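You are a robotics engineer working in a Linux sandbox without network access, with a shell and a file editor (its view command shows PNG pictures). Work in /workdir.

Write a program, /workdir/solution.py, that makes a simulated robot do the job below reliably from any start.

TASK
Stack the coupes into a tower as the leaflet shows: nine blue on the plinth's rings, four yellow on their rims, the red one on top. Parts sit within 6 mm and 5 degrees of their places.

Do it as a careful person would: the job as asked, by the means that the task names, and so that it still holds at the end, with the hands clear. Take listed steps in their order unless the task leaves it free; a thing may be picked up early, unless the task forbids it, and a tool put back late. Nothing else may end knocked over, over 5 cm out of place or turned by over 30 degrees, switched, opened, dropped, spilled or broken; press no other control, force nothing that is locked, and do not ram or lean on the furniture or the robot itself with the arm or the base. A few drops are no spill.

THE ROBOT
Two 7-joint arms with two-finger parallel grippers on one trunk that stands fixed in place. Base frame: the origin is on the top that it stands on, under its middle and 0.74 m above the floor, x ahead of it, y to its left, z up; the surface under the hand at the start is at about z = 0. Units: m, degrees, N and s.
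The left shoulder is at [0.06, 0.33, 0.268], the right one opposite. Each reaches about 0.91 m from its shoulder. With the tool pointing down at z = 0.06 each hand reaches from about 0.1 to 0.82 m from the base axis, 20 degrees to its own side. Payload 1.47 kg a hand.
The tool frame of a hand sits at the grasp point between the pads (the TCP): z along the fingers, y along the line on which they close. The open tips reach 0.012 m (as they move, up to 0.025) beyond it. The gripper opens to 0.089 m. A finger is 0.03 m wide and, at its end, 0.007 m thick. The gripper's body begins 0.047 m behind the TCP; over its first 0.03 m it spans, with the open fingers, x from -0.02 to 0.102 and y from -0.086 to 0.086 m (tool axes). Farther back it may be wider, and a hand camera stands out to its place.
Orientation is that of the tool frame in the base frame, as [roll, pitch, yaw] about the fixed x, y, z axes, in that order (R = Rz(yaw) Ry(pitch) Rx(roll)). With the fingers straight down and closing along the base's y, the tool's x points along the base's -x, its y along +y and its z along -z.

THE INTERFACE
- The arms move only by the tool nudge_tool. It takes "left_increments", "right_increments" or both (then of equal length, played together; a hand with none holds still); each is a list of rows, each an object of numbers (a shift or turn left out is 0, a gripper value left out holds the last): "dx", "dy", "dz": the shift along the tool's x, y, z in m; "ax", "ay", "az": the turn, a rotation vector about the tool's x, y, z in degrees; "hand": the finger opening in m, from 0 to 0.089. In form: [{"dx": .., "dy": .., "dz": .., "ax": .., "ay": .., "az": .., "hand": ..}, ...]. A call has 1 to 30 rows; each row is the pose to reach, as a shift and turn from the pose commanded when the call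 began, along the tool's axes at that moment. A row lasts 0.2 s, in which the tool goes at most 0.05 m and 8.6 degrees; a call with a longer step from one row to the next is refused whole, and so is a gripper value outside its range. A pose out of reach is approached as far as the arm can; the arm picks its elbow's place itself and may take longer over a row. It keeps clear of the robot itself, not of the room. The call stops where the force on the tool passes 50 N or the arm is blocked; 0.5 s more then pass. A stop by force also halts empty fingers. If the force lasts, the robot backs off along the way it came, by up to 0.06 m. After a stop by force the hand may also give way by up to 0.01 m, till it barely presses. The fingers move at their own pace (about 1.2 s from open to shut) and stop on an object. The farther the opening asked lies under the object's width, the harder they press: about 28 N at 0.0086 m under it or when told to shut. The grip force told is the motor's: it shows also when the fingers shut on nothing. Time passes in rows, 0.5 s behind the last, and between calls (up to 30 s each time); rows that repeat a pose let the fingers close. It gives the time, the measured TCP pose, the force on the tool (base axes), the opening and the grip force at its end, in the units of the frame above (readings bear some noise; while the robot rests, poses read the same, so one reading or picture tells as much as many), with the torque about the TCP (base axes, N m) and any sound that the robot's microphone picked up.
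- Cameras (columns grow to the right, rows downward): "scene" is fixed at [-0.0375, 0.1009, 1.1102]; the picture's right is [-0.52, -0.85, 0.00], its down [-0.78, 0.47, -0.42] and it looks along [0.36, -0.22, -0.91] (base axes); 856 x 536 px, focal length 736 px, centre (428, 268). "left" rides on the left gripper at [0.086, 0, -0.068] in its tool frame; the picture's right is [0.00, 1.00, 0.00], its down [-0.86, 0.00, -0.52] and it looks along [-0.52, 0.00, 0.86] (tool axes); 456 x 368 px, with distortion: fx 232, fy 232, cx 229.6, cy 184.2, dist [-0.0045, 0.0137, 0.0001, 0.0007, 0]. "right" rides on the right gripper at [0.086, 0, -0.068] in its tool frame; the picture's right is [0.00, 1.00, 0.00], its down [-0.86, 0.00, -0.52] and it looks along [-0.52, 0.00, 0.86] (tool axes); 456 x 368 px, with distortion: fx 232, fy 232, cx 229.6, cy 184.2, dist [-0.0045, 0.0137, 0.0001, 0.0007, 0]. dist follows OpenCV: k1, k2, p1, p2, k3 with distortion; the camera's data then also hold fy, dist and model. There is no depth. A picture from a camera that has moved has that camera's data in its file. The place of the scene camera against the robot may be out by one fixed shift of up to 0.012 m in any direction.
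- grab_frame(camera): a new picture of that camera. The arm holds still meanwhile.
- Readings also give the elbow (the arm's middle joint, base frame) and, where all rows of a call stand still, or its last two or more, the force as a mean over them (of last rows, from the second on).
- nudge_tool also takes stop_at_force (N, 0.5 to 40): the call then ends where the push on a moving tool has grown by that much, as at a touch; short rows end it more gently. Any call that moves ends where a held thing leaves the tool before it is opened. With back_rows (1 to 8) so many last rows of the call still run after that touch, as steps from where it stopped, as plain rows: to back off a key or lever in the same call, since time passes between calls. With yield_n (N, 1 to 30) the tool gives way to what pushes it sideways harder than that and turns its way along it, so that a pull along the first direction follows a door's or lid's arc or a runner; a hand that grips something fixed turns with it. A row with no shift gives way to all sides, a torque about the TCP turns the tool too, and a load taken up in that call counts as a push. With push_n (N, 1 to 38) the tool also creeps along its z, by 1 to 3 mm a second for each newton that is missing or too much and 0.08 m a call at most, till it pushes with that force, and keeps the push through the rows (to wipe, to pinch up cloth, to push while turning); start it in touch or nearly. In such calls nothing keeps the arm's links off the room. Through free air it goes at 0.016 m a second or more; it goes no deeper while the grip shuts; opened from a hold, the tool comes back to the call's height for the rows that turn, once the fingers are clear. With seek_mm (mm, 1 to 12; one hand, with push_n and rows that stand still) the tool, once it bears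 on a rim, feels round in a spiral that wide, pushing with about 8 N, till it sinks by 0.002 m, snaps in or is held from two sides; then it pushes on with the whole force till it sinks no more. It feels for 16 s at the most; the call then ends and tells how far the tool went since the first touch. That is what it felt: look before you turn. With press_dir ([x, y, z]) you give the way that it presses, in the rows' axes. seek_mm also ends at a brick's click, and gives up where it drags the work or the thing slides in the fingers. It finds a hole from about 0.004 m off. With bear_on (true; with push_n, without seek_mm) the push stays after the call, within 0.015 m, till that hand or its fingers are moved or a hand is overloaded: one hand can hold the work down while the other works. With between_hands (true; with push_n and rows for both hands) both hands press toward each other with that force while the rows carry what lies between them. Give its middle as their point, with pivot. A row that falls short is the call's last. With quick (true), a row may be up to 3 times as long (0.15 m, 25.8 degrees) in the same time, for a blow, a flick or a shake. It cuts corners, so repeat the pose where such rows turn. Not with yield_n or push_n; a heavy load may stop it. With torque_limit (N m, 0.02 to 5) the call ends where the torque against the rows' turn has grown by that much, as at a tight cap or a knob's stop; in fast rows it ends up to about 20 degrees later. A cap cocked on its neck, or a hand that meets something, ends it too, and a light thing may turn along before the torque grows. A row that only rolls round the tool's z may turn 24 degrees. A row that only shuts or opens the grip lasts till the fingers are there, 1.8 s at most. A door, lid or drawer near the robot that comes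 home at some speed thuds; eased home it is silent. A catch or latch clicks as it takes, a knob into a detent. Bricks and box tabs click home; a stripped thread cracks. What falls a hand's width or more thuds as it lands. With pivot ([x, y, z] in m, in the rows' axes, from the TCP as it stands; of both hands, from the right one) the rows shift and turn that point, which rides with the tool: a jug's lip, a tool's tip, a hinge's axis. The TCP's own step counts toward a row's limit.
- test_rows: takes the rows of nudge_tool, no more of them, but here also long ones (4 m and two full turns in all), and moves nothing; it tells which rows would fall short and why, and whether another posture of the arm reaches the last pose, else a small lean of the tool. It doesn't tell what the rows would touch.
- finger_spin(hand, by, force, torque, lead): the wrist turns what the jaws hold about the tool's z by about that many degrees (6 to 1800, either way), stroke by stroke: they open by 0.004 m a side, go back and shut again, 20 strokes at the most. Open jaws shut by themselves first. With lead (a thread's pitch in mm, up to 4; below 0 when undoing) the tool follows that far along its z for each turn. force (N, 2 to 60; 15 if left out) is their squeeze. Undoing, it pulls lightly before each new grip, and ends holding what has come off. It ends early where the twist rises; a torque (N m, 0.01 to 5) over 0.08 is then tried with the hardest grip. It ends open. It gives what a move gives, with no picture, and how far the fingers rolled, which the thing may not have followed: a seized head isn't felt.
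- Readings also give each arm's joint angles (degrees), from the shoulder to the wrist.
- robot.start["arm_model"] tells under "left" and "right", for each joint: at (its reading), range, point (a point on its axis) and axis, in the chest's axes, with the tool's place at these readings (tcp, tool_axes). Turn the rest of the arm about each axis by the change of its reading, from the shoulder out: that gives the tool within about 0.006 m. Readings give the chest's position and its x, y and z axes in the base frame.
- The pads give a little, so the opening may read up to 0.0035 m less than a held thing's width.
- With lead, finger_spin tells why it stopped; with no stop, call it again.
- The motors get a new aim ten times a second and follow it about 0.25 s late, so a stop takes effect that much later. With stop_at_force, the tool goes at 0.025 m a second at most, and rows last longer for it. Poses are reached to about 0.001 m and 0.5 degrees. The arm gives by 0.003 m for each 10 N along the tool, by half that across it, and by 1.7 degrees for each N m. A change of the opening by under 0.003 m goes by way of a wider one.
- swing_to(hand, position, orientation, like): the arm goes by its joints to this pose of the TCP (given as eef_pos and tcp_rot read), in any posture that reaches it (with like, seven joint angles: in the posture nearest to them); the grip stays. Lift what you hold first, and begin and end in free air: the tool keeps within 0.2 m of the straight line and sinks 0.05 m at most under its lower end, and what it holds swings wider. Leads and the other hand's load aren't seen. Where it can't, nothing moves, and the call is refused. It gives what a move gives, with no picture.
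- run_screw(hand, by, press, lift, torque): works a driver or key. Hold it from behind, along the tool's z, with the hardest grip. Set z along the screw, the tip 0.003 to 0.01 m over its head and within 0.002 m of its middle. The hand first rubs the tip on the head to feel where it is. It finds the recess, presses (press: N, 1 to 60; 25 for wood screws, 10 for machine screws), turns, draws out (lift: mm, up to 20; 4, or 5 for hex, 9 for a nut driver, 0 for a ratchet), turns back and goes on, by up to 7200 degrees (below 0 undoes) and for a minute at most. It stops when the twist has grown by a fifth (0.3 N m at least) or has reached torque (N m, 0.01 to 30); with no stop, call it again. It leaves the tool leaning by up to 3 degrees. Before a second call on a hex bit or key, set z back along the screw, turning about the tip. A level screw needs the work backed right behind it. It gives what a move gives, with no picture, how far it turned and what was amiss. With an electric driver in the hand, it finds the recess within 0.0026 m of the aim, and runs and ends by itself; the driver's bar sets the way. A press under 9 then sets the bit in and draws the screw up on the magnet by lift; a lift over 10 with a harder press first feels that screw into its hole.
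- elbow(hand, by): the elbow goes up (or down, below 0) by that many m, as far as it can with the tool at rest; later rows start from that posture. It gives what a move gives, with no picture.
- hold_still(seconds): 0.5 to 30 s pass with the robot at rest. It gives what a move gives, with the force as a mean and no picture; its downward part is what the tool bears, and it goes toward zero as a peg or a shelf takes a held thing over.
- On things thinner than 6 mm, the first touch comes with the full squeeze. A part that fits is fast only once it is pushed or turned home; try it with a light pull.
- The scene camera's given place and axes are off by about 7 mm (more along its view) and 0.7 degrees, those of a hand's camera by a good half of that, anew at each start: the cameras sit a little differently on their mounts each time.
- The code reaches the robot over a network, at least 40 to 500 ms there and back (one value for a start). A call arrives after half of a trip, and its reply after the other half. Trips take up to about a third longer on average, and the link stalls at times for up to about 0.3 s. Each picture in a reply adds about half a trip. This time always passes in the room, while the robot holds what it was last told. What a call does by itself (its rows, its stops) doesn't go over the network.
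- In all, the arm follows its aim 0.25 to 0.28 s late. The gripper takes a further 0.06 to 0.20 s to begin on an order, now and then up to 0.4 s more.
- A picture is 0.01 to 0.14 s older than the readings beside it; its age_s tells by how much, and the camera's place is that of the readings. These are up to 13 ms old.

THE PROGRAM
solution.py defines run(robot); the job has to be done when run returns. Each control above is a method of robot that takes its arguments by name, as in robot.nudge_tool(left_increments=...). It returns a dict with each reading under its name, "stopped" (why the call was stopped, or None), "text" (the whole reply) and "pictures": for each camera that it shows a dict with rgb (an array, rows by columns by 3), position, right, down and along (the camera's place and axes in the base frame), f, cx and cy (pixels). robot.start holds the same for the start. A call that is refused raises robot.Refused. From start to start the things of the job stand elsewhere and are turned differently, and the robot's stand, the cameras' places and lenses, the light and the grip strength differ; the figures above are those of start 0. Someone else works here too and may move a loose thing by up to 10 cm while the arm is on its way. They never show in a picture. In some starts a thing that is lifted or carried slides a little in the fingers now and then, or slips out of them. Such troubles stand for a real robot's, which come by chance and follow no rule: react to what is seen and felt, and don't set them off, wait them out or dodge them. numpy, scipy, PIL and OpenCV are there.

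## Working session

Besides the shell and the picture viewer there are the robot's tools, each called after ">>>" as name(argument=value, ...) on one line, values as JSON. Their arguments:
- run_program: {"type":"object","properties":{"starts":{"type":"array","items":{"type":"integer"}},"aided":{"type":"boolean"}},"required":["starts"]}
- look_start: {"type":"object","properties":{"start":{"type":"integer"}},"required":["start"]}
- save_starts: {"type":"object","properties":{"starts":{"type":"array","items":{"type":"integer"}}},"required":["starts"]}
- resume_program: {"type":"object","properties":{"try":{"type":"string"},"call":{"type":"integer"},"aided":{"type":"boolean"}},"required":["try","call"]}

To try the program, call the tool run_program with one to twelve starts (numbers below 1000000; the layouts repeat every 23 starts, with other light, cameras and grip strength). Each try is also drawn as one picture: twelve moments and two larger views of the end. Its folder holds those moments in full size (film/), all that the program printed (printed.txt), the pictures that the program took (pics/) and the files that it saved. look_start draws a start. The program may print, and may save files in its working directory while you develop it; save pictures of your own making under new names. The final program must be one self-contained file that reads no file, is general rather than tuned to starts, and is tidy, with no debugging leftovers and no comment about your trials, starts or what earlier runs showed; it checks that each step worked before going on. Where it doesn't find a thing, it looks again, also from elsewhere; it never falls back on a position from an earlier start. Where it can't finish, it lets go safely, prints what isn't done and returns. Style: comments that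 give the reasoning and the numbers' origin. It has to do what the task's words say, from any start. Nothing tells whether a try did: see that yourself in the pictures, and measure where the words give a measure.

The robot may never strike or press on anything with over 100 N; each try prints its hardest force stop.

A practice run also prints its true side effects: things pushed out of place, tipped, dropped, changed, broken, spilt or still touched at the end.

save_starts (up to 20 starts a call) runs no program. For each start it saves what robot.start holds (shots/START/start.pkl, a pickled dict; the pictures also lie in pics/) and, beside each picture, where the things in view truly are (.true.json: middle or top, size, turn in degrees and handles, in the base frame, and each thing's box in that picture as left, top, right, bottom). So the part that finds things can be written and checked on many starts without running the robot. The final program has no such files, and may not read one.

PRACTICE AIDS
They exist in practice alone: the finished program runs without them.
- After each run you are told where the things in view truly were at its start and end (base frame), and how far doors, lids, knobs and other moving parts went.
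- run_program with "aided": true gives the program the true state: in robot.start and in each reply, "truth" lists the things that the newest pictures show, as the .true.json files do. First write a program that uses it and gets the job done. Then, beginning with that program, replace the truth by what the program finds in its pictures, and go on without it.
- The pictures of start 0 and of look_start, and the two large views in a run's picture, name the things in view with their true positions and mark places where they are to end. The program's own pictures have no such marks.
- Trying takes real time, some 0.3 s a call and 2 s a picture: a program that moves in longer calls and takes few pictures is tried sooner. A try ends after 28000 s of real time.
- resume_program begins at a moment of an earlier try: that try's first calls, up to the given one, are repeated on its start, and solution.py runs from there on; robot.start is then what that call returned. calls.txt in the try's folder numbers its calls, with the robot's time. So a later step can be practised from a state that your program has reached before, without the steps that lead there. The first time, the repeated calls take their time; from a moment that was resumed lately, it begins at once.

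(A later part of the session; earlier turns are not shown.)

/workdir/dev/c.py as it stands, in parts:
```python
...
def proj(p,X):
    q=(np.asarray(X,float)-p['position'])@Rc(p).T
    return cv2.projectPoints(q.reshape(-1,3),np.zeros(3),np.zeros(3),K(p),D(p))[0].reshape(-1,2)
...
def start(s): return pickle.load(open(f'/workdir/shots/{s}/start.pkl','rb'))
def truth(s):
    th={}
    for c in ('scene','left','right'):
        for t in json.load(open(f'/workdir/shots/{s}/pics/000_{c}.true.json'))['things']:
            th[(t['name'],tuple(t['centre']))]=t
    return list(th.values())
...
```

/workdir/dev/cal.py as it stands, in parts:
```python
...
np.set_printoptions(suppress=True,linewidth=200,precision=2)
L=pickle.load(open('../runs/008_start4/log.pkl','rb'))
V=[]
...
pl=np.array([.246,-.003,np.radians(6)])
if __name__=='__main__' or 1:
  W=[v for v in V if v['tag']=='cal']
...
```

View /workdir/dev/z.png

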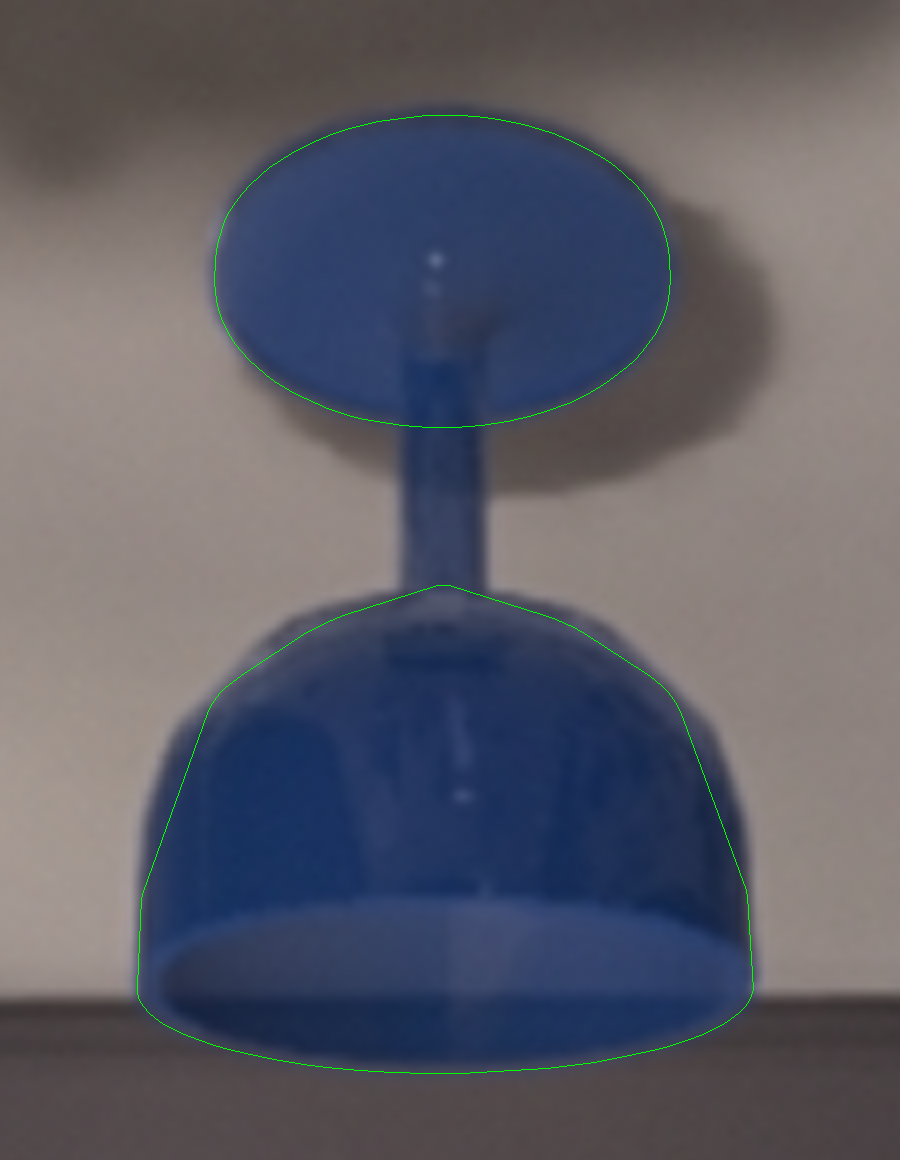

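```bash
cd /workdir/dev; cat > leaf.py <<'E'
from c import *
np.set_printoptions(suppress=True,linewidth=200,precision=3)
def rect(p,t,slope,front,res=0.001):
    a=np.radians(t['yaw']+90); c,s=np.cos(a),np.sin(a)
    us=np.arange(.23,-.23,-res); vs=np.arange(.34,-.02,-res); U,Vv=np.meshgrid(us,vs)
    d=front+Vv*np.cos(slope); X=np.stack([t['centre'][0]+c*d-s*U,t['centre'][1]+s*d+c*U,Vv*np.sin(slope)],-1)
    uv=proj(p,X.reshape(-1,3)).reshape(*U.shape,2).astype('f4')
    return cv2.remap(p['rgb'][:,:,::-1],uv[...,0],uv[...,1],cv2.INTER_LINEAR)
best=[]
D_=[(start(s)['pictures'],[t for t in truth(s%23) if t['name']=='leaflet'][0]) for s in range(0,63,2)]
for sl in (54,57,60,63):
  for fr in (-.1,-.0965,-.09):
    ims=np.array([rect(p[c],t,np.radians(sl),fr,.003).mean(2) for p,t in D_ for c in ('scene','left','right')]); ims[ims==0]=np.nan
    m=np.nanmedian(ims,0); g=np.hypot(*np.gradient(m)); best.append((np.nanmean(g**2),sl,fr))
print(sorted(best)[::-1][:5]); _,sl,fr=max(best)
ims=np.array([rect(p[c],t,np.radians(sl),fr) for p,t in D_ for c in ('scene','left','right')]).astype('f4'); ims[ims==0]=np.nan
m=np.nan_to_num(np.nanmedian(ims,0)); np.save('leaf.npy',m); cv2.imwrite('z.png',cv2.resize(m*1.4,None,fx=2,fy=2))
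E
python3 leaf.py 2>&1 | grep -v -i Warn; python3 - <<'E'
import sys; sys.path.insert(0,'/workdir/dev')
from c import *
print({(c,p['f'] if c!='scene' else 0,p.get('model'),tuple(p.get('dist',[])),p['cx'],p['cy']) for s in range(63) for c,p in start(s)['pictures'].items()})
E
```

```text
[(np.float64(138.43306552836512), 60, -0.1), (np.float64(137.34135257534015), 60, -0.0965), (np.float64(131.6705111922054), 63, -0.09), (np.float64(127.17815924892372), 57, -0.1), (np.float64(126.88334235209236), 63, -0.0965)]
{('right', 232.0, 'radial', (np.float64(-0.0045), np.float64(0.0137), np.float64(0.0001), np.float64(0.0007), np.float64(0.0)), 229.6, 184.2), ('left', 232.0, 'radial', (np.float64(-0.0045), np.float64(0.0137), np.float64(0.0001), np.float64(0.0007), np.float64(0.0)), 229.6, 184.2), ('scene', 0, None, (), 428.0, 268.0)}
```

View /workdir/dev/z.png

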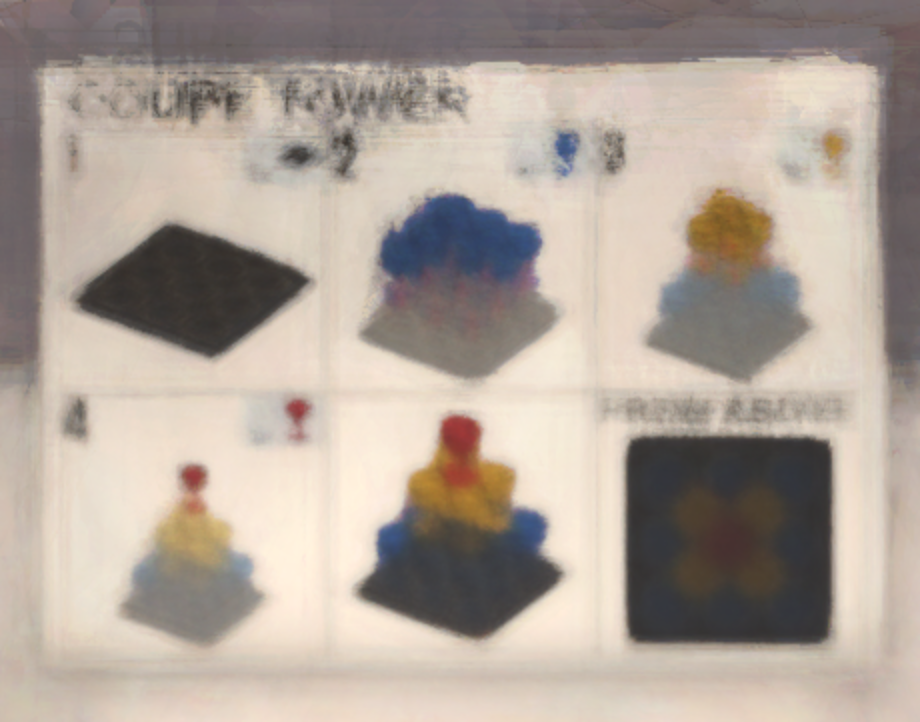

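```bash
cd /workdir/dev; python3 - <<'E'
import numpy as np,cv2
m=np.load('leaf.npy').mean(2)[35:335,20:440]
t=cv2.resize(m,(21,15),interpolation=cv2.INTER_AREA); t/=np.percentile(t,80)
for r in t: print('    "'+''.join('#+.'[int(v>0.45)+int(v>0.78)] for v in r)+'",')
E
cat > p1_vision.py <<'E'
"""Stack fourteen coupes into the leaflet's tower: 3 x 3 blue, 2 x 2 yellow, one red.

The plinth's rings calibrate the hand cameras, which then find the coupes. Each coupe is
gripped round its bowl from above, measured in the hand, set down by touch and looked at
again. Lengths are in m, angles in degrees, and places in the base frame.
"""
import cv2
import numpy as np
from scipy import ndimage
from scipy.optimize import least_squares
from scipy.sparse import coo_matrix
from scipy.sparse.csgraph import dijkstra
from scipy.spatial.transform import Rotation

# ---------------------------------------------------------------- the things' measures

# A coupe as circles (radius, height over its sole), measured from its outline.
HEIGHT, BOWL_RADIUS, FOOT_RADIUS = 0.078, 0.028, 0.024
BOWL = ((BOWL_RADIUS, HEIGHT), (BOWL_RADIUS, 0.064), (0.0262, 0.056), (0.022, 0.049), (0.012, 0.041))
FOOT = ((FOOT_RADIUS, 0.0), (FOOT_RADIUS, 0.003))
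STEM = ((0.004, 0.003), (0.004, 0.041))

# The plinth: a square slate with 3 x 3 gold rings, measured in calibrated pictures.
PLINTH_TOP, PLINTH_HALF, PITCH, RING_RADIUS = 0.012, 0.105, 0.062, 0.0256
RINGS = np.array([(i, j) for i in (-1, 0, 1) for j in (-1, 0, 1)], float)

# The leaflet leans back at 60 degrees. Its print, in 2 cm cells from dark (#) to white (.),
# serves to find it: it is an obstacle, and the coupes drawn on it must not count.
LEAFLET_SLOPE, LEAFLET_CELL = 60.0, 0.02
LEAFLET = (
@@LEAF@@
)

# Weights of white-balanced R, G, B that sum to zero, so that any grey gives 0, and that
# give 0 or less for the two other colours. Over the pixel's brightness, a coupe gives 0.12
# to 0.4 and the room less than 0.04.
CHROMA = {"blue": (-0.5, -0.5, 1.0), "yellow": (0.0, 1.0, -1.0), "red": (1.0, -1.5, 0.5)}
TINT_NONE, TINT_FULL = 0.04, 0.10


def unit(angle):
    """The horizontal unit vector(s) with this heading."""
    return np.stack([np.cos(np.radians(angle)), np.sin(np.radians(angle))], -1)


def heading(vector):
    return np.degrees(np.arctan2(vector[1], vector[0]))


def wrap(angle):
    return (angle + 180.0) % 360.0 - 180.0


def turned(points, angle):
    """Plane points turned about the origin."""
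    return np.asarray(points) @ np.array([unit(angle), unit(angle + 90.0)])


def at_height(points, z):
    points = np.asarray(points, float)
    return np.concatenate([points, np.full(points.shape[:-1] + (1,), z)], -1)


def circles(profile, count):
    around = unit(np.arange(count) * 360.0 / count)
    return np.concatenate([at_height(radius * around, z) for radius, z in profile])


def disc_kernel(radius, cell):
    reach = int(radius / cell)
    y, x = np.mgrid[-reach:reach + 1, -reach:reach + 1] * cell
    kernel = (np.hypot(x, y) <= radius).astype(np.float32)
    return kernel / kernel.sum()


def table_grid(cell):
    """Points [row, column, xy] over all of the table that the arms can reach."""
    return np.stack(np.meshgrid(np.arange(-0.16, 0.80, cell), np.arange(-0.86, 0.86, cell),
                                indexing="ij"), -1)


# ---------------------------------------------------------------- pictures

def white_of(rgb):
    """A camera's colour cast: the median of its brighter greys, which the table dominates."""
    pixels = rgb.reshape(-1, 3).astype(np.float32)
    top = pixels.max(1)
    greys = pixels[(top - pixels.min(1) < 0.4 * top) & (top < 250)]
    return np.median(greys[greys.sum(1) >= np.percentile(greys.sum(1), 60)], 0)


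class View:
    """A white-balanced picture with the geometry of the camera that took it."""

    def __init__(self, camera, picture, white, mount):
        self.camera = camera
        self.given = (np.array(picture["position"], float),
                      np.array([picture[axis] for axis in ("right", "down", "along")], float))
        self.focal = np.array([picture["f"], picture.get("fy", picture["f"])])
        self.centre = np.array([picture["cx"], picture["cy"]])
        self.dist = np.array(picture.get("dist", np.zeros(5)), float)
        rgb = picture["rgb"].astype(np.float32) / white
        self.grey = rgb.mean(2)
        self.chroma = {colour: rgb @ np.float32(weights) for colour, weights in CHROMA.items()}
        # The 0.25 keeps the grain of black things from counting as colour.
        self.tint = {colour: np.clip((chroma / (3 * self.grey + 0.25) - TINT_NONE)
                                     / (TINT_FULL - TINT_NONE), 0, 1)
                     for colour, chroma in self.chroma.items()}
        self.clear = np.ones(self.grey.shape, np.float32)
        self.remount(mount)

    def remount(self, mount):
        """Correct the given pose by a shift and a rotation vector in the camera's axes."""
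        position, axes = self.given
        self.position = position + mount[:3] @ axes
        self.axes = Rotation.from_rotvec(mount[3:]).as_matrix() @ axes

    def project(self, points):
        q = (points - self.position) @ self.axes.T
        depth = np.maximum(q[..., 2], 1e-3)
        x, y = (np.clip(q[..., i] / depth, -3, 3) for i in (0, 1))
        k1, k2, p1, p2, k3 = self.dist
        r2 = x * x + y * y
        radial = 1 + r2 * (k1 + r2 * (k2 + r2 * k3))
        bent = np.stack([x * radial + 2 * p1 * x * y + p2 * (r2 + 2 * x * x),
                         y * radial + 2 * p2 * x * y + p1 * (r2 + 2 * y * y)], -1)
        return bent * self.focal + self.centre

    def on_plane(self, pixels, z):
        """Where the rays through these pixels meet the level plane at z."""
        flat = cv2.undistortPoints(((pixels - self.centre) / self.focal).reshape(-1, 1, 2),
                                   np.eye(3), self.dist).reshape(-1, 2)
        rays = at_height(flat, 1.0) @ self.axes
        return (self.position + rays * ((z - self.position[2]) / rays[:, 2:]))[:, :2]

    @staticmethod
    def sample(image, pixels):
        return ndimage.map_coordinates(image, [pixels[..., 1], pixels[..., 0]], order=1)

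    def silhouette(self, parts):
        """The pixels covered by convex parts, each given by its corner points."""
        mask = np.zeros(self.grey.shape, np.uint8)
        for part in parts:
            hull = cv2.convexHull(np.round(self.project(part) * 4).astype(np.int32))
            cv2.fillConvexPoly(mask, hull, 1, shift=2)
        return mask > 0

    def hide(self, parts):
        """Nothing is read where these parts stand in the way."""
        self.clear[self.silhouette(parts)] = 0


# ---------------------------------------------------------------- plinth and calibration
# A plinth is [x, y, heading] of its middle ring.

def on_plinth(plinth, cells):
    return plinth[:2] + turned(PITCH * np.asarray(cells), plinth[2])


def search_plinth(view):
    """The best fit of nine bright rings on dark ground in one view: (contrast, plinth)."""
    cell = 0.002
    grid = table_grid(cell)
    grey = view.sample(view.grey, view.project(at_height(grid, PLINTH_TOP)))
    ground = cv2.morphologyEx(grey, cv2.MORPH_OPEN, np.ones((7, 7), np.uint8))
    lines = np.minimum((grey - ground) / (ground + 0.1), 0.5) * (ground < 0.6)
    y, x = np.mgrid[-16:17, -16:17] * cell
    ring = np.exp(-0.5 * ((np.hypot(x, y) - RING_RADIUS) / cell) ** 2)
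    inside = np.hypot(x, y) < RING_RADIUS - 0.008
    response = cv2.filter2D(lines, -1, (ring / ring.sum() - inside / inside.sum()).astype(np.float32))
    best = (0.0, None)
    for angle in range(-45, 45, 2):
        rings = [np.roll(response, -shift, (0, 1))
                 for shift in np.round(turned(RINGS * PITCH, angle) / cell).astype(int)]
        # The weakest ring counts too: six rings alone would also fit one pitch aside.
        score = (np.mean(rings, 0) + np.min(rings, 0)) / 2
        index = np.unravel_index(score.argmax(), score.shape)
        if score[index] > best[0]:
            best = (score[index], np.append(grid[index], angle))
    return best


def ring_pixels(view, plinth, reach):
    """Pixels on the rings' middle lines within reach of where they should be, and their ring."""
    steps = np.linspace(-reach, reach, 41)
    spokes = unit(np.arange(0, 360, 15))[:, None] * (RING_RADIUS + steps)[:, None]
    pixels = view.project(at_height(on_plinth(plinth, RINGS)[:, None, None] + spokes, PLINTH_TOP))
    grey = view.sample(view.grey, pixels)
    ground, peak = np.percentile(grey, 30, -1), grey.max(-1)
    weight = np.maximum(grey - (ground + peak)[..., None] / 2, 0) + 1e-9
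    weight /= weight.sum(-1, keepdims=True)
    middle = weight @ steps
    spread = np.sqrt((weight * (steps - middle[..., None]) ** 2).sum(-1))
    # A ring is one thin line with slate on both sides and no coupe in front.
    good = ((peak > 1.4 * ground + 0.05) & (spread < 0.0011) & (np.abs(middle) < reach - 0.0015)
            & (view.sample(view.clear, pixels).min(-1) > 0.99)
            & (view.sample(np.maximum.reduce(list(view.tint.values())), pixels)[..., [0, -1]].max(-1) < 0.5))
    return (weight[..., None] * pixels).sum(2)[good], np.nonzero(good)[0]


def ring_errors(view, plinth, pixels, rings):
    """How far these pixels lie from their rings, in mm."""
    spokes = view.on_plane(pixels, PLINTH_TOP) - on_plinth(plinth, RINGS)[rings]
    return (np.linalg.norm(spokes, axis=1) - RING_RADIUS) * 1000


def follow_plinth(view, plinth):
    """Refine the plinth's place in one view: (plinth, number of ring points that agree)."""
    agreeing = 0
    for reach in (0.008, 0.005, 0.004):
        found = ring_pixels(view, plinth, reach)
        if len(found[1]) < 20:
            return plinth, 0
        fit = least_squares(lambda p: ring_errors(view, p, *found), plinth,
                            x_scale=(1e-3, 1e-3, 1.0), loss="soft_l1", f_scale=0.4)
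        plinth, agreeing = fit.x, int((np.abs(fit.fun) < 1.0).sum())
    return plinth, agreeing


def calibrate(sightings):
    """Fit the cameras' mounts and the plinth to (view, rough plinth in that view) pairs.

    Turning the wrist between views shows a mount's shift; moving sideways shows its turn.
    Returns the plinth, the mounts by camera and the rings' typical error in mm.
    """
    cameras = sorted({view.camera for view, _ in sightings})
    plinth = sightings[0][1]
    found = [ring_pixels(view, rough, 0.004) for view, rough in sightings]
    # The mounts' stated errors, 4 mm and 0.4 degrees, hold what the views leave open.
    spread = np.tile([0.004] * 3 + [np.radians(0.4)] * 3, len(cameras))

    def errors(values):
        mounts = dict(zip(cameras, values[3:].reshape(-1, 6)))
        parts = [values[3:] / spread]
        for (view, _), points in zip(sightings, found):
            view.remount(mounts[view.camera])
            parts.append(ring_errors(view, values[:3], *points))
        return np.concatenate(parts)

    fit = least_squares(errors, np.append(plinth, np.zeros(len(spread))), loss="soft_l1", f_scale=0.5,
                        x_scale=np.append((1e-3, 1e-3, 0.1), spread / 4))
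    typical = np.median(np.abs(errors(fit.x)))
    return fit.x[:3], dict(zip(cameras, fit.x[3:].reshape(-1, 6))), typical


# ---------------------------------------------------------------- leaflet
# A leaflet is [x, y, heading] of the middle of its lower edge; it leans along the heading.

def leaflet_points(leaflet, across, up):
    flat = np.stack([up * np.cos(np.radians(LEAFLET_SLOPE)), across], -1)
    height = up * np.sin(np.radians(LEAFLET_SLOPE))
    return np.concatenate([leaflet[:2] + turned(flat, leaflet[2]), height[..., None]], -1)


def leaflet_sheet(leaflet, cell, margin=0.0):
    """Points all over the sheet, about a cell apart."""
    half, length = len(LEAFLET[0]) * LEAFLET_CELL / 2 + margin, len(LEAFLET) * LEAFLET_CELL + margin
    across, up = np.meshgrid(np.linspace(-half, half, int(2 * half / cell) + 2),
                             np.linspace(0, length, int(length / cell) + 2))
    return leaflet_points(leaflet, across.ravel(), up.ravel())


def search_leaflet(views):
    """The leaflet whose print correlates best with the views: (correlation, leaflet)."""
    shades = np.array([["#+.".index(mark) for mark in row] for row in LEAFLET], float).ravel()
    row, column = np.indices((len(LEAFLET), len(LEAFLET[0]))).reshape(2, -1)
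    across = ((len(LEAFLET[0]) - 1) / 2 - column) * LEAFLET_CELL
    up = (len(LEAFLET) - row) * LEAFLET_CELL
    blurred = [cv2.GaussianBlur(view.grey, (0, 0), view.focal[0] / 100) for view in views]

    def scores(places, angle):
        points = leaflet_points(np.array([0, 0, angle]), across, up) + at_height(places, 0)[:, None]
        total, count = 0.0, 0.0
        for view, grey in zip(views, blurred):
            pixels = view.project(points)
            weight = view.sample(view.clear, pixels)
            seen = weight.sum(1, keepdims=True) + 1e-6
            a, b = (values - (weight * values).sum(1, keepdims=True) / seen
                    for values in (view.sample(grey, pixels), shades))
            sums = [(weight * product).sum(1) for product in (a * b, a * a, b * b)]
            total = total + seen[:, 0] * sums[0] / np.sqrt(sums[1] * sums[2] + 1e-6)
            count = count + seen[:, 0]
        # A glimpse of a few cells can match anything, so it needs more to score.
        return total / (count + len(shades) / 2)

    best = (0.0, np.array([0.55, 0.0, 0.0]))
    for span, step, angles in (((0.2, 0.5), 0.02, (0,)), ((0.04, 0.04), 0.008, range(-15, 16, 3))):
        offsets = np.meshgrid(*(np.arange(-reach, reach + step / 2, step) for reach in span))
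        places = best[1][:2] + np.stack(offsets, -1).reshape(-1, 2)
        for angle in angles:
            score = scores(places, angle)
            if score.max() > best[0]:
                best = (score.max(), np.append(places[score.argmax()], angle))
    return best


# ---------------------------------------------------------------- coupes

class Coupe:
    """A coupe's colour and pose: the middle of its sole, and axes with z toward its rim."""

    def __init__(self, colour, sole, axes=Rotation.identity()):
        self.colour, self.sole, self.axes = colour, np.array(sole, float), axes

    @property
    def axis(self):
        return self.axes.apply([0, 0, 1.0])

    @property
    def tilt(self):
        return np.degrees(np.arccos(np.clip(self.axis[2], -1, 1)))

    def along(self, height):
        return self.sole + height * self.axis

    def place(self, points):
        return self.sole + self.axes.apply(points)

    def parts(self, count=24):
        return [self.place(circles(profile, count)) for profile in (BOWL, FOOT, STEM)]

    def moved(self, change):
        """Shifted by change[:3], and tipped about its own x and y through its bowl's middle."""
        axes = self.axes * Rotation.from_rotvec([change[3], change[4], 0], degrees=True)
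        pivot = HEIGHT - 0.01
        return Coupe(self.colour, self.along(pivot) + change[:3] - axes.apply([0, 0, pivot]), axes)


OUTWARD = unit(np.arange(0, 360, 7.5))


def outline_edges(view, coupe, reach):
    """Match the model's outline to colour edges up to reach (m) away.

    Returns model points, outward picture normals, the edges' places along the normals and
    their weights, and the number of outline points that are in plain view.
    """
    bowl, foot = circles(BOWL, 96), circles(FOOT, 96)
    pixels = [view.project(coupe.place(part)) for part in (bowl, foot)]
    extents = [part @ OUTWARD.T for part in pixels]
    picks = [extent.argmax(0) for extent in extents]
    points = np.concatenate([bowl[picks[0]], foot[picks[1]]])
    starts = np.concatenate([pixels[0][picks[0]], pixels[1][picks[1]]])
    normals = np.concatenate([OUTWARD, OUTWARD])
    # Where bowl and foot overlap, neither is outline.
    shown = np.concatenate([(extents[i][picks[i]] - extents[1 - i].max(0)).max(1) > 2 for i in (0, 1)])
    shown &= view.sample(view.clear, starts) > 0.99

    span = int(max(2 * reach * view.focal[0] / np.linalg.norm(coupe.along(0.05) - view.position), 4))
    steps = np.arange(-span - 8, span + 9) / 2
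    rays = starts[:, None] + steps[:, None] * normals[:, None]
    tint = view.sample(view.tint[coupe.colour], rays)
    fall = -ndimage.gaussian_filter1d(view.sample(view.chroma[coupe.colour], rays), 1.5, order=1)
    inside = ndimage.maximum_filter1d(tint, 5)[:, 3:-13]
    outside = ndimage.uniform_filter1d(tint, 3)[:, 14:-2]
    clear = ndimage.minimum_filter1d(view.sample(view.clear, rays), 13)[:, 8:-8] > 0.99
    edge = fall[:, 8:-8] * ((inside > 0.6) & (outside < 0.4) & clear)
    best = (edge * (1 - 0.5 * np.abs(steps[8:-8]) / steps[-9])).argmax(1)
    index = np.arange(len(best))
    left, top, right = (fall[index, best + 8 + i] for i in (-1, 0, 1))
    good = shown & (edge[index, best] > 0.008) & (top >= np.maximum(left, right))
    fine = (left - right) / np.minimum(2 * (left - 2 * top + right), -1e-9)
    places = (starts * normals).sum(1) + steps[best + 8] + fine / 2
    # Rim and foot have crisp edges; reflections wash the colour out of the bowl's flank.
    weights = np.where((points[:, 2] < 0.01) | (points[:, 2] > HEIGHT - 0.001), 1.0, 0.25)
    return points[good], normals[good], places[good], weights[good], int(shown.sum())


def fit_coupe(views, coupe, freedom, reaches=(0.008, 0.004, 0.002)):
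    """Fit a coupe's outline in the views: (coupe, share of its visible outline that agrees).

    freedom holds, row by row, the changes (as Coupe.moved takes them) that are to be expected.
    """
    freedom = np.asarray(freedom, float)
    amounts, share = np.zeros(len(freedom)), 0.0
    for reach in reaches:
        edges = [outline_edges(view, coupe.moved(amounts @ freedom), reach) for view in views]
        weights = np.concatenate([edge[3] for edge in edges])
        if len(weights) < 10:
            return coupe, 0.0

        def errors(values):
            trial = coupe.moved(values @ freedom)
            gaps = [(view.project(trial.place(points)) * normals).sum(1) - places
                    for view, (points, normals, places, _, _) in zip(views, edges) if len(points)]
            return np.append(np.concatenate(gaps) * weights, 0.5 * values)

        fit = least_squares(errors, amounts, loss="soft_l1", f_scale=0.3, xtol=1e-3, ftol=1e-3)
        amounts = fit.x
        share = (np.abs(fit.fun[:len(weights)]) < 0.8).sum() / max(sum(edge[4] for edge in edges), 30)
    return coupe.moved(amounts @ freedom), share


STANDING = ((0.02, 0, 0, 0, 0), (0, 0.02, 0, 0, 0))


def coverage(view, coupe):
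    """(share of the coupe's visible silhouette that has its colour, share that is visible)."""
    pixels = view.project(coupe.place(circles(((0.02, 0.072), (0.011, 0.06), (0.017, 0.002)), 16)))
    clear = view.sample(view.clear, pixels)
    return (view.sample(view.tint[coupe.colour], pixels) * clear).sum() / max(clear.sum(), 1), clear.mean()


def standing_coupes(view, z=0.0):
    """All coupes in a view that stand at height z, each with its share of agreeing outline.

    Seen from anywhere, such a coupe's colour covers a disc at the rim's height and one at
    the foot's, one right over the other.
    """
    cell = 0.004
    grid = table_grid(cell)
    levels = [(view.project(at_height(grid, z + height)), disc_kernel(radius, cell))
              for radius, height in ((0.026, 0.074), (0.022, 0.002))]
    found = []
    for colour, tint in view.tint.items():
        score = np.minimum(*(cv2.filter2D(view.sample(tint * view.clear, pixels), -1, kernel)
                             for pixels, kernel in levels))
        for _ in range(30):
            index = np.unravel_index(score.argmax(), score.shape)
            if score[index] < 0.6:
                break
            coupe, share = fit_coupe([view], Coupe(colour, at_height(grid[index], z)), STANDING)
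            score[np.linalg.norm(grid - grid[index], axis=-1) < 0.03] = 0
            found.append((coupe, share))
    return found
E
python3 - <<'E'
import numpy as np,cv2
m=np.load('leaf.npy').mean(2)[30:330,20:440]
t=cv2.resize(m,(21,15),interpolation=cv2.INTER_AREA); t/=np.percentile(t,80)
s='\n'.join('    "'+''.join('#+.'[int(v>0.45)+int(v>0.78)] for v in r)+'",' for r in t)
src=open('p1_vision.py').read().replace('@@LEAF@@',s); open('p1_vision.py','w').write(src)
E
cat > t1.py <<'E'
from c import start,truth
from p1_vision import *
import time,sys
np.set_printoptions(suppress=True,linewidth=200,precision=3)
TP=[];FP=[]
for s in range(int(sys.argv[1]),63,2):
    d=start(s);T=truth(s%23); out=[]
    pl=[t for t in T if 'plinth' in t['name']][0]; lf=[t for t in T if 'leaflet' in t['name']][0]
    V={c:View(c,p,white_of(p['rgb']),np.zeros(6)) for c,p in d['pictures'].items()}
    for c in('left','right'): V[c].clear[230:,:150]=0;V[c].clear[230:,310:]=0
    t0=time.time()
    for c,v in V.items():
        sc,p=search_plinth(v)
        if p is not None:
            p,n=follow_plinth(v,p); out.append('%s %.2f n%d e%.0f %.1f'%(c[0],sc,n,1000*np.linalg.norm(p[:2]-pl['centre'][:2]),(p[2]-pl['yaw']+45)%90-45))
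    t1=time.time()
    sc,l=search_leaflet(list(V.values())); e=l[:2]+0.0985*unit(l[2])-lf['centre'][:2]
    t2=time.time()
    for c,v in V.items():
        for q,sh in standing_coupes(v):
            dd=min(np.linalg.norm(q.sole[:2]-t['centre'][:2]) for t in T if q.colour in t['name'])
            (TP if dd<0.025 else FP).append((c=='scene',sh,coverage(v,q)[0],dd,s,*q.sole[:2]))
    print(s,out,'leaf %.2f'%sc,e*1000,l[2]-lf['yaw']-90,'%.1f %.1f %.1f'%(t1-t0,t2-t1,time.time()-t2),flush=True)
TP=np.array(TP);FP=np.array(FP)
for k in(0,1): print(len(TP[TP[:,0]==k]),np.percentile(TP[TP[:,0]==k][:,1:4],[0,2,10,50,90,100],axis=0).T)
print(len(FP));print(FP[np.argsort(-FP[:,1])][:12])
E
export OMP_NUM_THREADS=1; (python3 t1.py 0 > o0.txt 2>&1 & python3 t1.py 1 > o1.txt 2>&1; wait); cat o0.txt; tail -22 o1.txt
```

```text
    ".++++.++++...........",
    ".......+.............",
    "......++.............",
    ".........+++....++...",
    "..+##+..+###+...++...",
    ".#####+.+++++...+++..",
    "..+##+..+++++..++++..",
    "..........+......+...",
    "......+..........+...",
    "..........+....####+.",
    ".........+++..+#####.",
    "...+.....###+.+#####.",
    "...++...+####.+#####.",
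    "..+++...++##..+#####.",
    "...............+++++.",
0 ['s 0.30 n214 e16 -1.0', 'r 0.06 n72 e63 0.1', 'l 0.08 n102 e61 -0.4'] leaf 0.64 [-7.5  8. ] 0.0 2.1 0.5 0.6
2 ['s 0.30 n172 e11 -0.3', 'r 0.03 n0 e437 -4.0', 'l 0.11 n131 e63 -0.4'] leaf 0.67 [ 3.5 -3. ] 0.0 2.0 0.5 0.6
4 ['s 0.35 n206 e11 0.3', 'r 0.09 n105 e57 0.2', 'l 0.11 n108 e59 -0.1'] leaf 0.67 [-13.635   3.155] 2.0 2.0 0.5 0.7
6 ['s 0.41 n157 e5 0.5', 'r 0.07 n80 e70 -0.3', 'l 0.02 n0 e542 20.0'] leaf 0.49 [-0.5  0. ] 0.0 1.9 0.5 0.5
8 ['s 0.33 n191 e8 0.6', 'r 0.02 n0 e460 40.0', 'l 0.02 n0 e431 10.0'] leaf 0.55 [-0.635 -1.845] 1.0 1.9 0.4 0.5
10 ['s 0.31 n216 e14 0.1', 'r 0.02 n0 e316 25.0', 'l 0.31 n178 e3 0.2'] leaf 0.65 [-6.5  0. ] 1.0 1.9 0.5 0.6
12 ['s 0.29 n211 e12 -0.3', 'r 0.04 n42 e76 0.6', 'l 0.02 n0 e405 -13.0'] leaf 0.45 [-2.635  4.845] -1.0 1.9 0.5 0.5
14 ['s 0.30 n210 e10 0.6', 'r 0.03 n0 e303 -10.0', 'l 0.08 n113 e60 0.3'] leaf 0.56 [-2.5 -1. ] -1.0 2.3 0.5 0.5
16 ['s 0.36 n177 e21 -0.1', 'r 0.05 n70 e121 -0.6', 'l 0.11 n139 e5 -0.3'] leaf 0.53 [ 2.365 -2.155] -2.0 2.5 0.6 0.5
18 ['s 0.29 n127 e14 0.1', 'r 0.11 n131 e11 -0.2', 'l 0.09 n132 e4 -0.4'] leaf 0.58 [8.365 0.845] 0.0 2.3 0.5 0.5
20 ['s 0.28 n216 e22 -0.2', 'r 0.03 n0 e424 11.0', 'l 0.02 n0 e499 13.0'] leaf 0.58 [-6.5  5. ] 1.0 2.1 0.5 0.5
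22 ['s 0.28 n216 e11 -0.4', 'r 0.10 n127 e58 -0.7', 'l 0.05 n70 e64 -0.6'] leaf 0.68 [-6.635  1.845] -1.0 1.9 0.3 0.5
24 ['s 0.14 n102 e57 0.4', 'r 0.02 n0 e335 29.0', 'l 0.01 n0 e341 3.0'] leaf 0.64 [-0.635 -0.155] -2.0 1.9 0.3 0.4
26 ['s 0.31 n177 e26 0.8', 'r 0.03 n0 e474 -9.0', 'l 0.02 n0 e591 40.9'] leaf 0.54 [23.365  3.155] -3.0 1.9 0.3 0.5
28 ['s 0.35 n211 e6 0.9', 'r 0.05 n0 e462 -12.0', 'l 0.02 n0 e815 -18.0'] leaf 0.59 [-0.5  4. ] 0.0 2.2 0.6 0.6
30 ['s 0.34 n209 e10 0.7', 'r 0.08 n88 e61 -0.2', 'l 0.08 n97 e58 -0.2'] leaf 0.62 [-3.5  4. ] 0.0 2.5 0.5 0.6
32 ['s 0.25 n213 e8 -0.3', 'r 0.05 n70 e64 -0.5', 'l 0.05 n58 e53 0.1'] leaf 0.57 [ 2.365 -0.155] -4.0 2.4 0.5 0.6
34 ['s 0.39 n213 e4 0.3', 'r 0.08 n107 e4 -0.3', 'l 0.11 n130 e56 -0.4'] leaf 0.61 [-0.5 -2. ] 0.0 2.3 0.5 0.4
36 ['s 0.29 n152 e14 -0.3', 'r 0.02 n0 e308 -24.0', 'l 0.04 n0 e384 -4.0'] leaf 0.58 [ 6.365 -1.155] 0.0 2.0 0.5 0.4
38 ['s 0.26 n157 e9 0.1', 'r 0.14 n122 e5 0.4', 'l 0.05 n74 e69 0.8'] leaf 0.58 [11.5  2. ] 0.0 1.9 0.4 0.5
40 ['s 0.34 n194 e9 0.5', 'r 0.29 n216 e9 0.1', 'l 0.11 n129 e5 0.2'] leaf 0.63 [1.5 5. ] 1.0 1.8 0.4 0.5
42 ['s 0.34 n214 e12 0.1', 'r 0.02 n0 e498 -31.0', 'l 0.01 n0 e501 23.0'] leaf 0.41 [-8.635 -3.155] -3.0 1.9 0.4 0.4
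44 ['s 0.30 n202 e5 -0.3', 'r 0.03 n0 e489 -1.0', 'l 0.07 n87 e57 -0.2'] leaf 0.63 [-6.5 -5. ] 0.0 2.0 0.4 0.5
46 ['s 0.36 n211 e6 -0.7', 'r 0.11 n130 e4 -0.5', 'l 0.19 n172 e2 -0.0'] leaf 0.67 [0.5 0. ] 0.0 2.0 0.4 0.4
48 ['s 0.34 n216 e8 0.3', 'r 0.04 n0 e431 -4.0', 'l 0.07 n86 e64 -0.1'] leaf 0.66 [3.5 1. ] 0.0 1.5 0.3 0.3
50 ['s 0.29 n75 e29 -1.8', 'r 0.08 n115 e60 -0.1', 'l 0.05 n47 e120 0.2'] leaf 0.47 [-13.635  -4.845] 2.0 1.6 0.5 0.5
52 ['s 0.30 n204 e2 0.0', 'r 0.04 n0 e439 -4.0', 'l 0.01 n0 e537 -24.0'] leaf 0.59 [-0.635 -2.845] 3.0 1.7 0.3 0.4
54 ['s 0.40 n212 e26 0.5', 'r 0.03 n0 e389 -10.0', 'l 0.03 n0 e448 -6.0'] leaf 0.52 [ 3.365 -1.845] 1.0 1.8 0.4 0.5
56 ['s 0.31 n199 e3 0.6', 'r 0.03 n0 e359 -3.0', 'l 0.28 n216 e4 0.5'] leaf 0.64 [-2.5  0. ] 1.0 2.1 0.5 0.5
58 ['s 0.23 n134 e4 -0.2', 'r 0.10 n132 e1 0.1', 'l 0.05 n57 e61 0.2'] leaf 0.62 [1.365 0.845] -1.0 2.2 0.4 0.6
60 ['s 0.27 n164 e17 0.8', 'r 0.04 n0 e328 -14.0', 'l 0.28 n188 e4 0.1'] leaf 0.53 [ 1.5 -1. ] -1.0 2.1 0.6 0.6
62 ['s 0.31 n196 e9 -0.0', 'r 0.06 n87 e63 -0.3', 'l 0.02 n25 e88 -0.2'] leaf 0.62 [6.5 3. ] 1.0 2.2 0.5 0.5
242 [[0.    0.    0.    0.406 0.757 0.938]
 [0.73  0.865 0.991 1.    1.    1.   ]
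 [0.001 0.001 0.002 0.005 0.009 0.021]]
370 [[0.    0.    0.269 0.569 0.853 0.971]
 [0.613 0.872 0.984 0.998 1.    1.   ]
 [0.001 0.002 0.004 0.01  0.018 0.025]]
48
[[ 1.     0.716  1.     0.163 62.     0.399 -0.508]
 [ 1.     0.696  0.989  0.026 54.     0.285  0.242]
 [ 1.     0.683  1.     0.027 16.     0.369  0.361]
 [ 1.     0.649  0.995  0.026 16.     0.237  0.346]
 [ 1.     0.645  1.     0.034 26.     0.606 -0.348]
 [ 1.     0.645  0.997  0.025 20.     0.47   0.5  ]
 [ 1.     0.639  1.     0.026 16.     0.54   0.25 ]
 [ 1.     0.61   0.993  0.028 26.     0.416  0.168]
 [ 1.     0.578  1.     0.031 26.     0.513  0.252]
 [ 1.     0.567  0.997  0.029 26.     0.419  0.266]
 [ 1.     0.551  1.     0.031 54.     0.427 -0.556]
 [ 1.     0.491  0.995  0.217 48.     0.075  0.209]]
57 ['s 0.43 n120 e12 0.4', 'r 0.03 n0 e122 2.0', 'l 0.14 n153 e1 -0.1'] leaf 0.58 [7.365 7.155] 3.0 2.0 0.4 0.5
59 ['s 0.34 n196 e17 -0.4', 'r 0.02 n0 e347 -22.0', 'l 0.03 n0 e401 -4.0'] leaf 0.45 [ 2.365 -1.155] 0.0 2.2 0.5 0.4
61 ['s 0.27 n55 e29 0.1', 'r 0.08 n109 e59 0.4', 'l 0.16 n167 e6 0.4'] leaf 0.54 [-4.635 -0.845] 3.0 2.1 0.6 0.5
252 [[0.    0.    0.    0.453 0.783 0.935]
 [0.75  0.861 0.991 1.    1.    1.   ]
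 [0.    0.001 0.001 0.004 0.008 0.022]]
325 [[0.    0.    0.254 0.525 0.778 0.935]
 [0.597 0.84  0.981 0.998 1.    1.   ]
 [0.001 0.002 0.004 0.013 0.021 0.025]]
71
[[ 1.     0.895  1.     0.03  39.     0.21   0.346]
 [ 1.     0.806  1.     0.028 23.     0.427 -0.363]
 [ 1.     0.767  0.978  0.026 39.     0.066  0.147]
 [ 1.     0.75   0.993  0.027 39.     0.394  0.182]
 [ 1.     0.717  1.     0.03  39.     0.341  0.36 ]
 [ 1.     0.717  1.     0.028 39.     0.511  0.251]
 [ 1.     0.716  0.998  0.031 23.     0.48  -0.46 ]
 [ 1.     0.714  0.964  0.027 39.     0.16   0.191]
 [ 1.     0.683  0.995  0.027  1.     0.145  0.204]
 [ 1.     0.609  1.     0.026 41.     0.304  0.345]
 [ 1.     0.581  0.987  0.029 41.     0.284  0.461]
 [ 1.     0.577  0.994  0.026 39.     0.264  0.186]]
```

```bash
cd /workdir/dev; cat > t2.py <<'E'
from c import start,truth,pickle,grid
from p1_vision import *
import p1_vision as PV
np.set_printoptions(suppress=True,linewidth=200,precision=2)
L=pickle.load(open('../runs/008_start4/log.pkl','rb')); d=start(4); T=truth(4)
W={c:white_of(p['rgb']) for c,p in d['pictures'].items()}
V=[(t,View(c,p,W[c],np.zeros(6)),p['rgb']) for t,r in L for c,p in r.get('pictures',{}).items()]
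S=[]
for t,v,_ in V:
    if t=='cal':
        p,n=follow_plinth(v,np.array([.246,-.003,6])); S.append((v,p))
S=S[:10:3]+S[10::3]
for c in('left','right'):
    v=View(c,d['pictures'][c],W[c],np.zeros(6)); p,n=follow_plinth(v,np.array([.246,-.003,6])); print(n); S.append((v,p))
pl,M,e=calibrate(S); print(pl*[1e3,1e3,1],{k:v*1000 for k,v in M.items()},e)
def draw(v,rgb,cs):
    im=cv2.resize(rgb[:,:,::-1],None,fx=2,fy=2,interpolation=cv2.INTER_CUBIC)
    for q,sh in cs:
        pts,n,pl_,w,k=outline_edges(v,q,.002); u=v.project(q.place(pts)) if len(pts) else np.zeros((0,2))
        e=u+n*(pl_-(u*n).sum(1))[:,None]
        for a,b in zip(u,e): cv2.circle(im,tuple(((b+.5)*2).astype(int)),1,(0,255,0) if np.linalg.norm(a-b)<.8 else (0,0,255),-1)
        cv2.putText(im,'%.2f'%sh,tuple((v.project(q.sole)*2).astype(int)),0,.6,(255,255,255),2)
    return im
if __name__=='__main__':
  ims=[]
  for i,(t,v,rgb) in enumerate(V):
    v.remount(M[v.camera]); cs=standing_coupes(v)
    if t!='small': print(i,t,[(q.colour[0],round(float(sh),2),(1000*min((q.sole[:2]-t['centre'][:2] for t in T if q.colour in t['name']),key=np.linalg.norm)).round(1).tolist()) for q,sh in cs])
    if i in(1,4,16,20): ims.append(draw(v,rgb,cs))
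  cv2.imwrite('z.png',grid(ims,2))
E
python3 t2.py
```

```text
109
104
[246.38  -3.43   5.89] {'left': array([0.69, 1.39, 2.35, 1.44, 1.13, 1.22]), 'right': array([-1.18,  3.53, -2.58,  5.47, -1.36, -8.33])} 0.24378482007465785
0 cal [('b', 0.23, [-0.6, -1.0]), ('b', 0.18, [-0.6, 1.0]), ('b', 0.0, [-11.0, 6.0]), ('b', 0.0, [4.0, -32.0]), ('y', 0.42, [-1.8, 0.5]), ('y', 0.55, [1.0, -1.0])]
1 cal [('b', 0.31, [0.2, 0.5]), ('b', 0.0, [-9.0, -13.0]), ('r', 0.2, [1.7, 0.5])]
2 cal [('b', 0.31, [-0.5, 0.6]), ('b', 0.24, [0.3, -1.9]), ('y', 0.3, [2.3, -2.9]), ('r', 0.29, [0.7, -1.5])]
3 cal [('b', 0.0, [4.0, 4.0]), ('r', 0.0, [4.0, -12.0])]
4 cal []
5 cal [('b', 0.22, [-1.1, 1.3]), ('y', 0.15, [0.4, -1.5])]
6 cal []
7 cal [('b', 0.44, [-0.6, -0.1]), ('b', 0.23, [-0.1, -0.2]), ('b', 0.33, [0.8, -0.0]), ('b', 0.0, [-3.0, -1.0]), ('b', 0.0, [0.0, -11.0]), ('b', 0.0, [-11.0, 14.0]), ('y', 0.25, [0.8, -0.1]), ('r', 0.44, [0.8, 1.4])]
8 cal [('b', 0.39, [-1.4, 0.2]), ('b', 0.41, [-2.2, 1.0]), ('b', 0.28, [-1.0, 1.0]), ('b', 0.31, [-1.2, 0.8]), ('y', 0.36, [-0.2, -0.3]), ('y', 0.0, [3.0, 10.0])]
9 cal []
16 side [('b', 0.58, [-0.6, 0.3]), ('b', 0.0, [-8.0, 1.0])]
17 side [('b', 0.44, [-0.7, -0.4]), ('b', 0.31, [1.0, -0.9])]
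18 side [('b', 0.12, [-0.7, -0.2]), ('b', 0.39, [1.4, -1.0])]
19 cal [('b', 0.32, [1.4, -1.7]), ('b', 0.23, [0.3, 1.5]), ('b', 0.0, [-8.0, -27.0]), ('b', 0.0, [-8.0, 5.0]), ('r', 0.23, [2.9, -0.9])]
20 cal [('b', 0.29, [0.9, -1.6]), ('b', 0.28, [2.1, 1.5]), ('b', 0.0, [-2.0, 9.0]), ('b', 0.0, [8.0, -12.0]), ('y', 0.23, [2.3, -0.6]), ('r', 0.33, [1.2, 0.0])]
21 cal [('b', 0.28, [0.2, 0.4]), ('b', 0.37, [-0.8, 0.2]), ('b', 0.41, [-0.1, 0.6]), ('y', 0.25, [1.3, 0.4])]
22 cal [('b', 0.0, [6.0, 9.0]), ('b', 0.0, [-8.0, 8.0]), ('y', 0.17, [1.2, 0.1])]
23 cal [('b', 0.0, [8.0, -8.0]), ('r', 0.0, [8.0, 0.0])]
24 cal []
25 cal [('b', 0.15, [-0.0, -1.3])]
26 cal [('b', 0.19, [0.0, -1.3]), ('b', 0.37, [0.2, -0.7]), ('b', 0.21, [3.2, -1.7]), ('b', 0.2, [1.0, -1.6]), ('b', 0.0, [-4.0, 29.0]), ('b', 0.0, [-12.0, 1.0]), ('b', 0.0, [1.0, 30.0]), ('y', 0.32, [2.2, -1.2]), ('y', 0.17, [-1.4, -2.2])]
27 cal [('b', 0.44, [0.1, 0.0]), ('b', 0.3, [1.6, 0.2]), ('y', 0.0, [3.0, -2.0])]
28 cal [('b', 0.16, [2.5, -1.0]), ('r', 0.19, [1.4, -1.5])]
```

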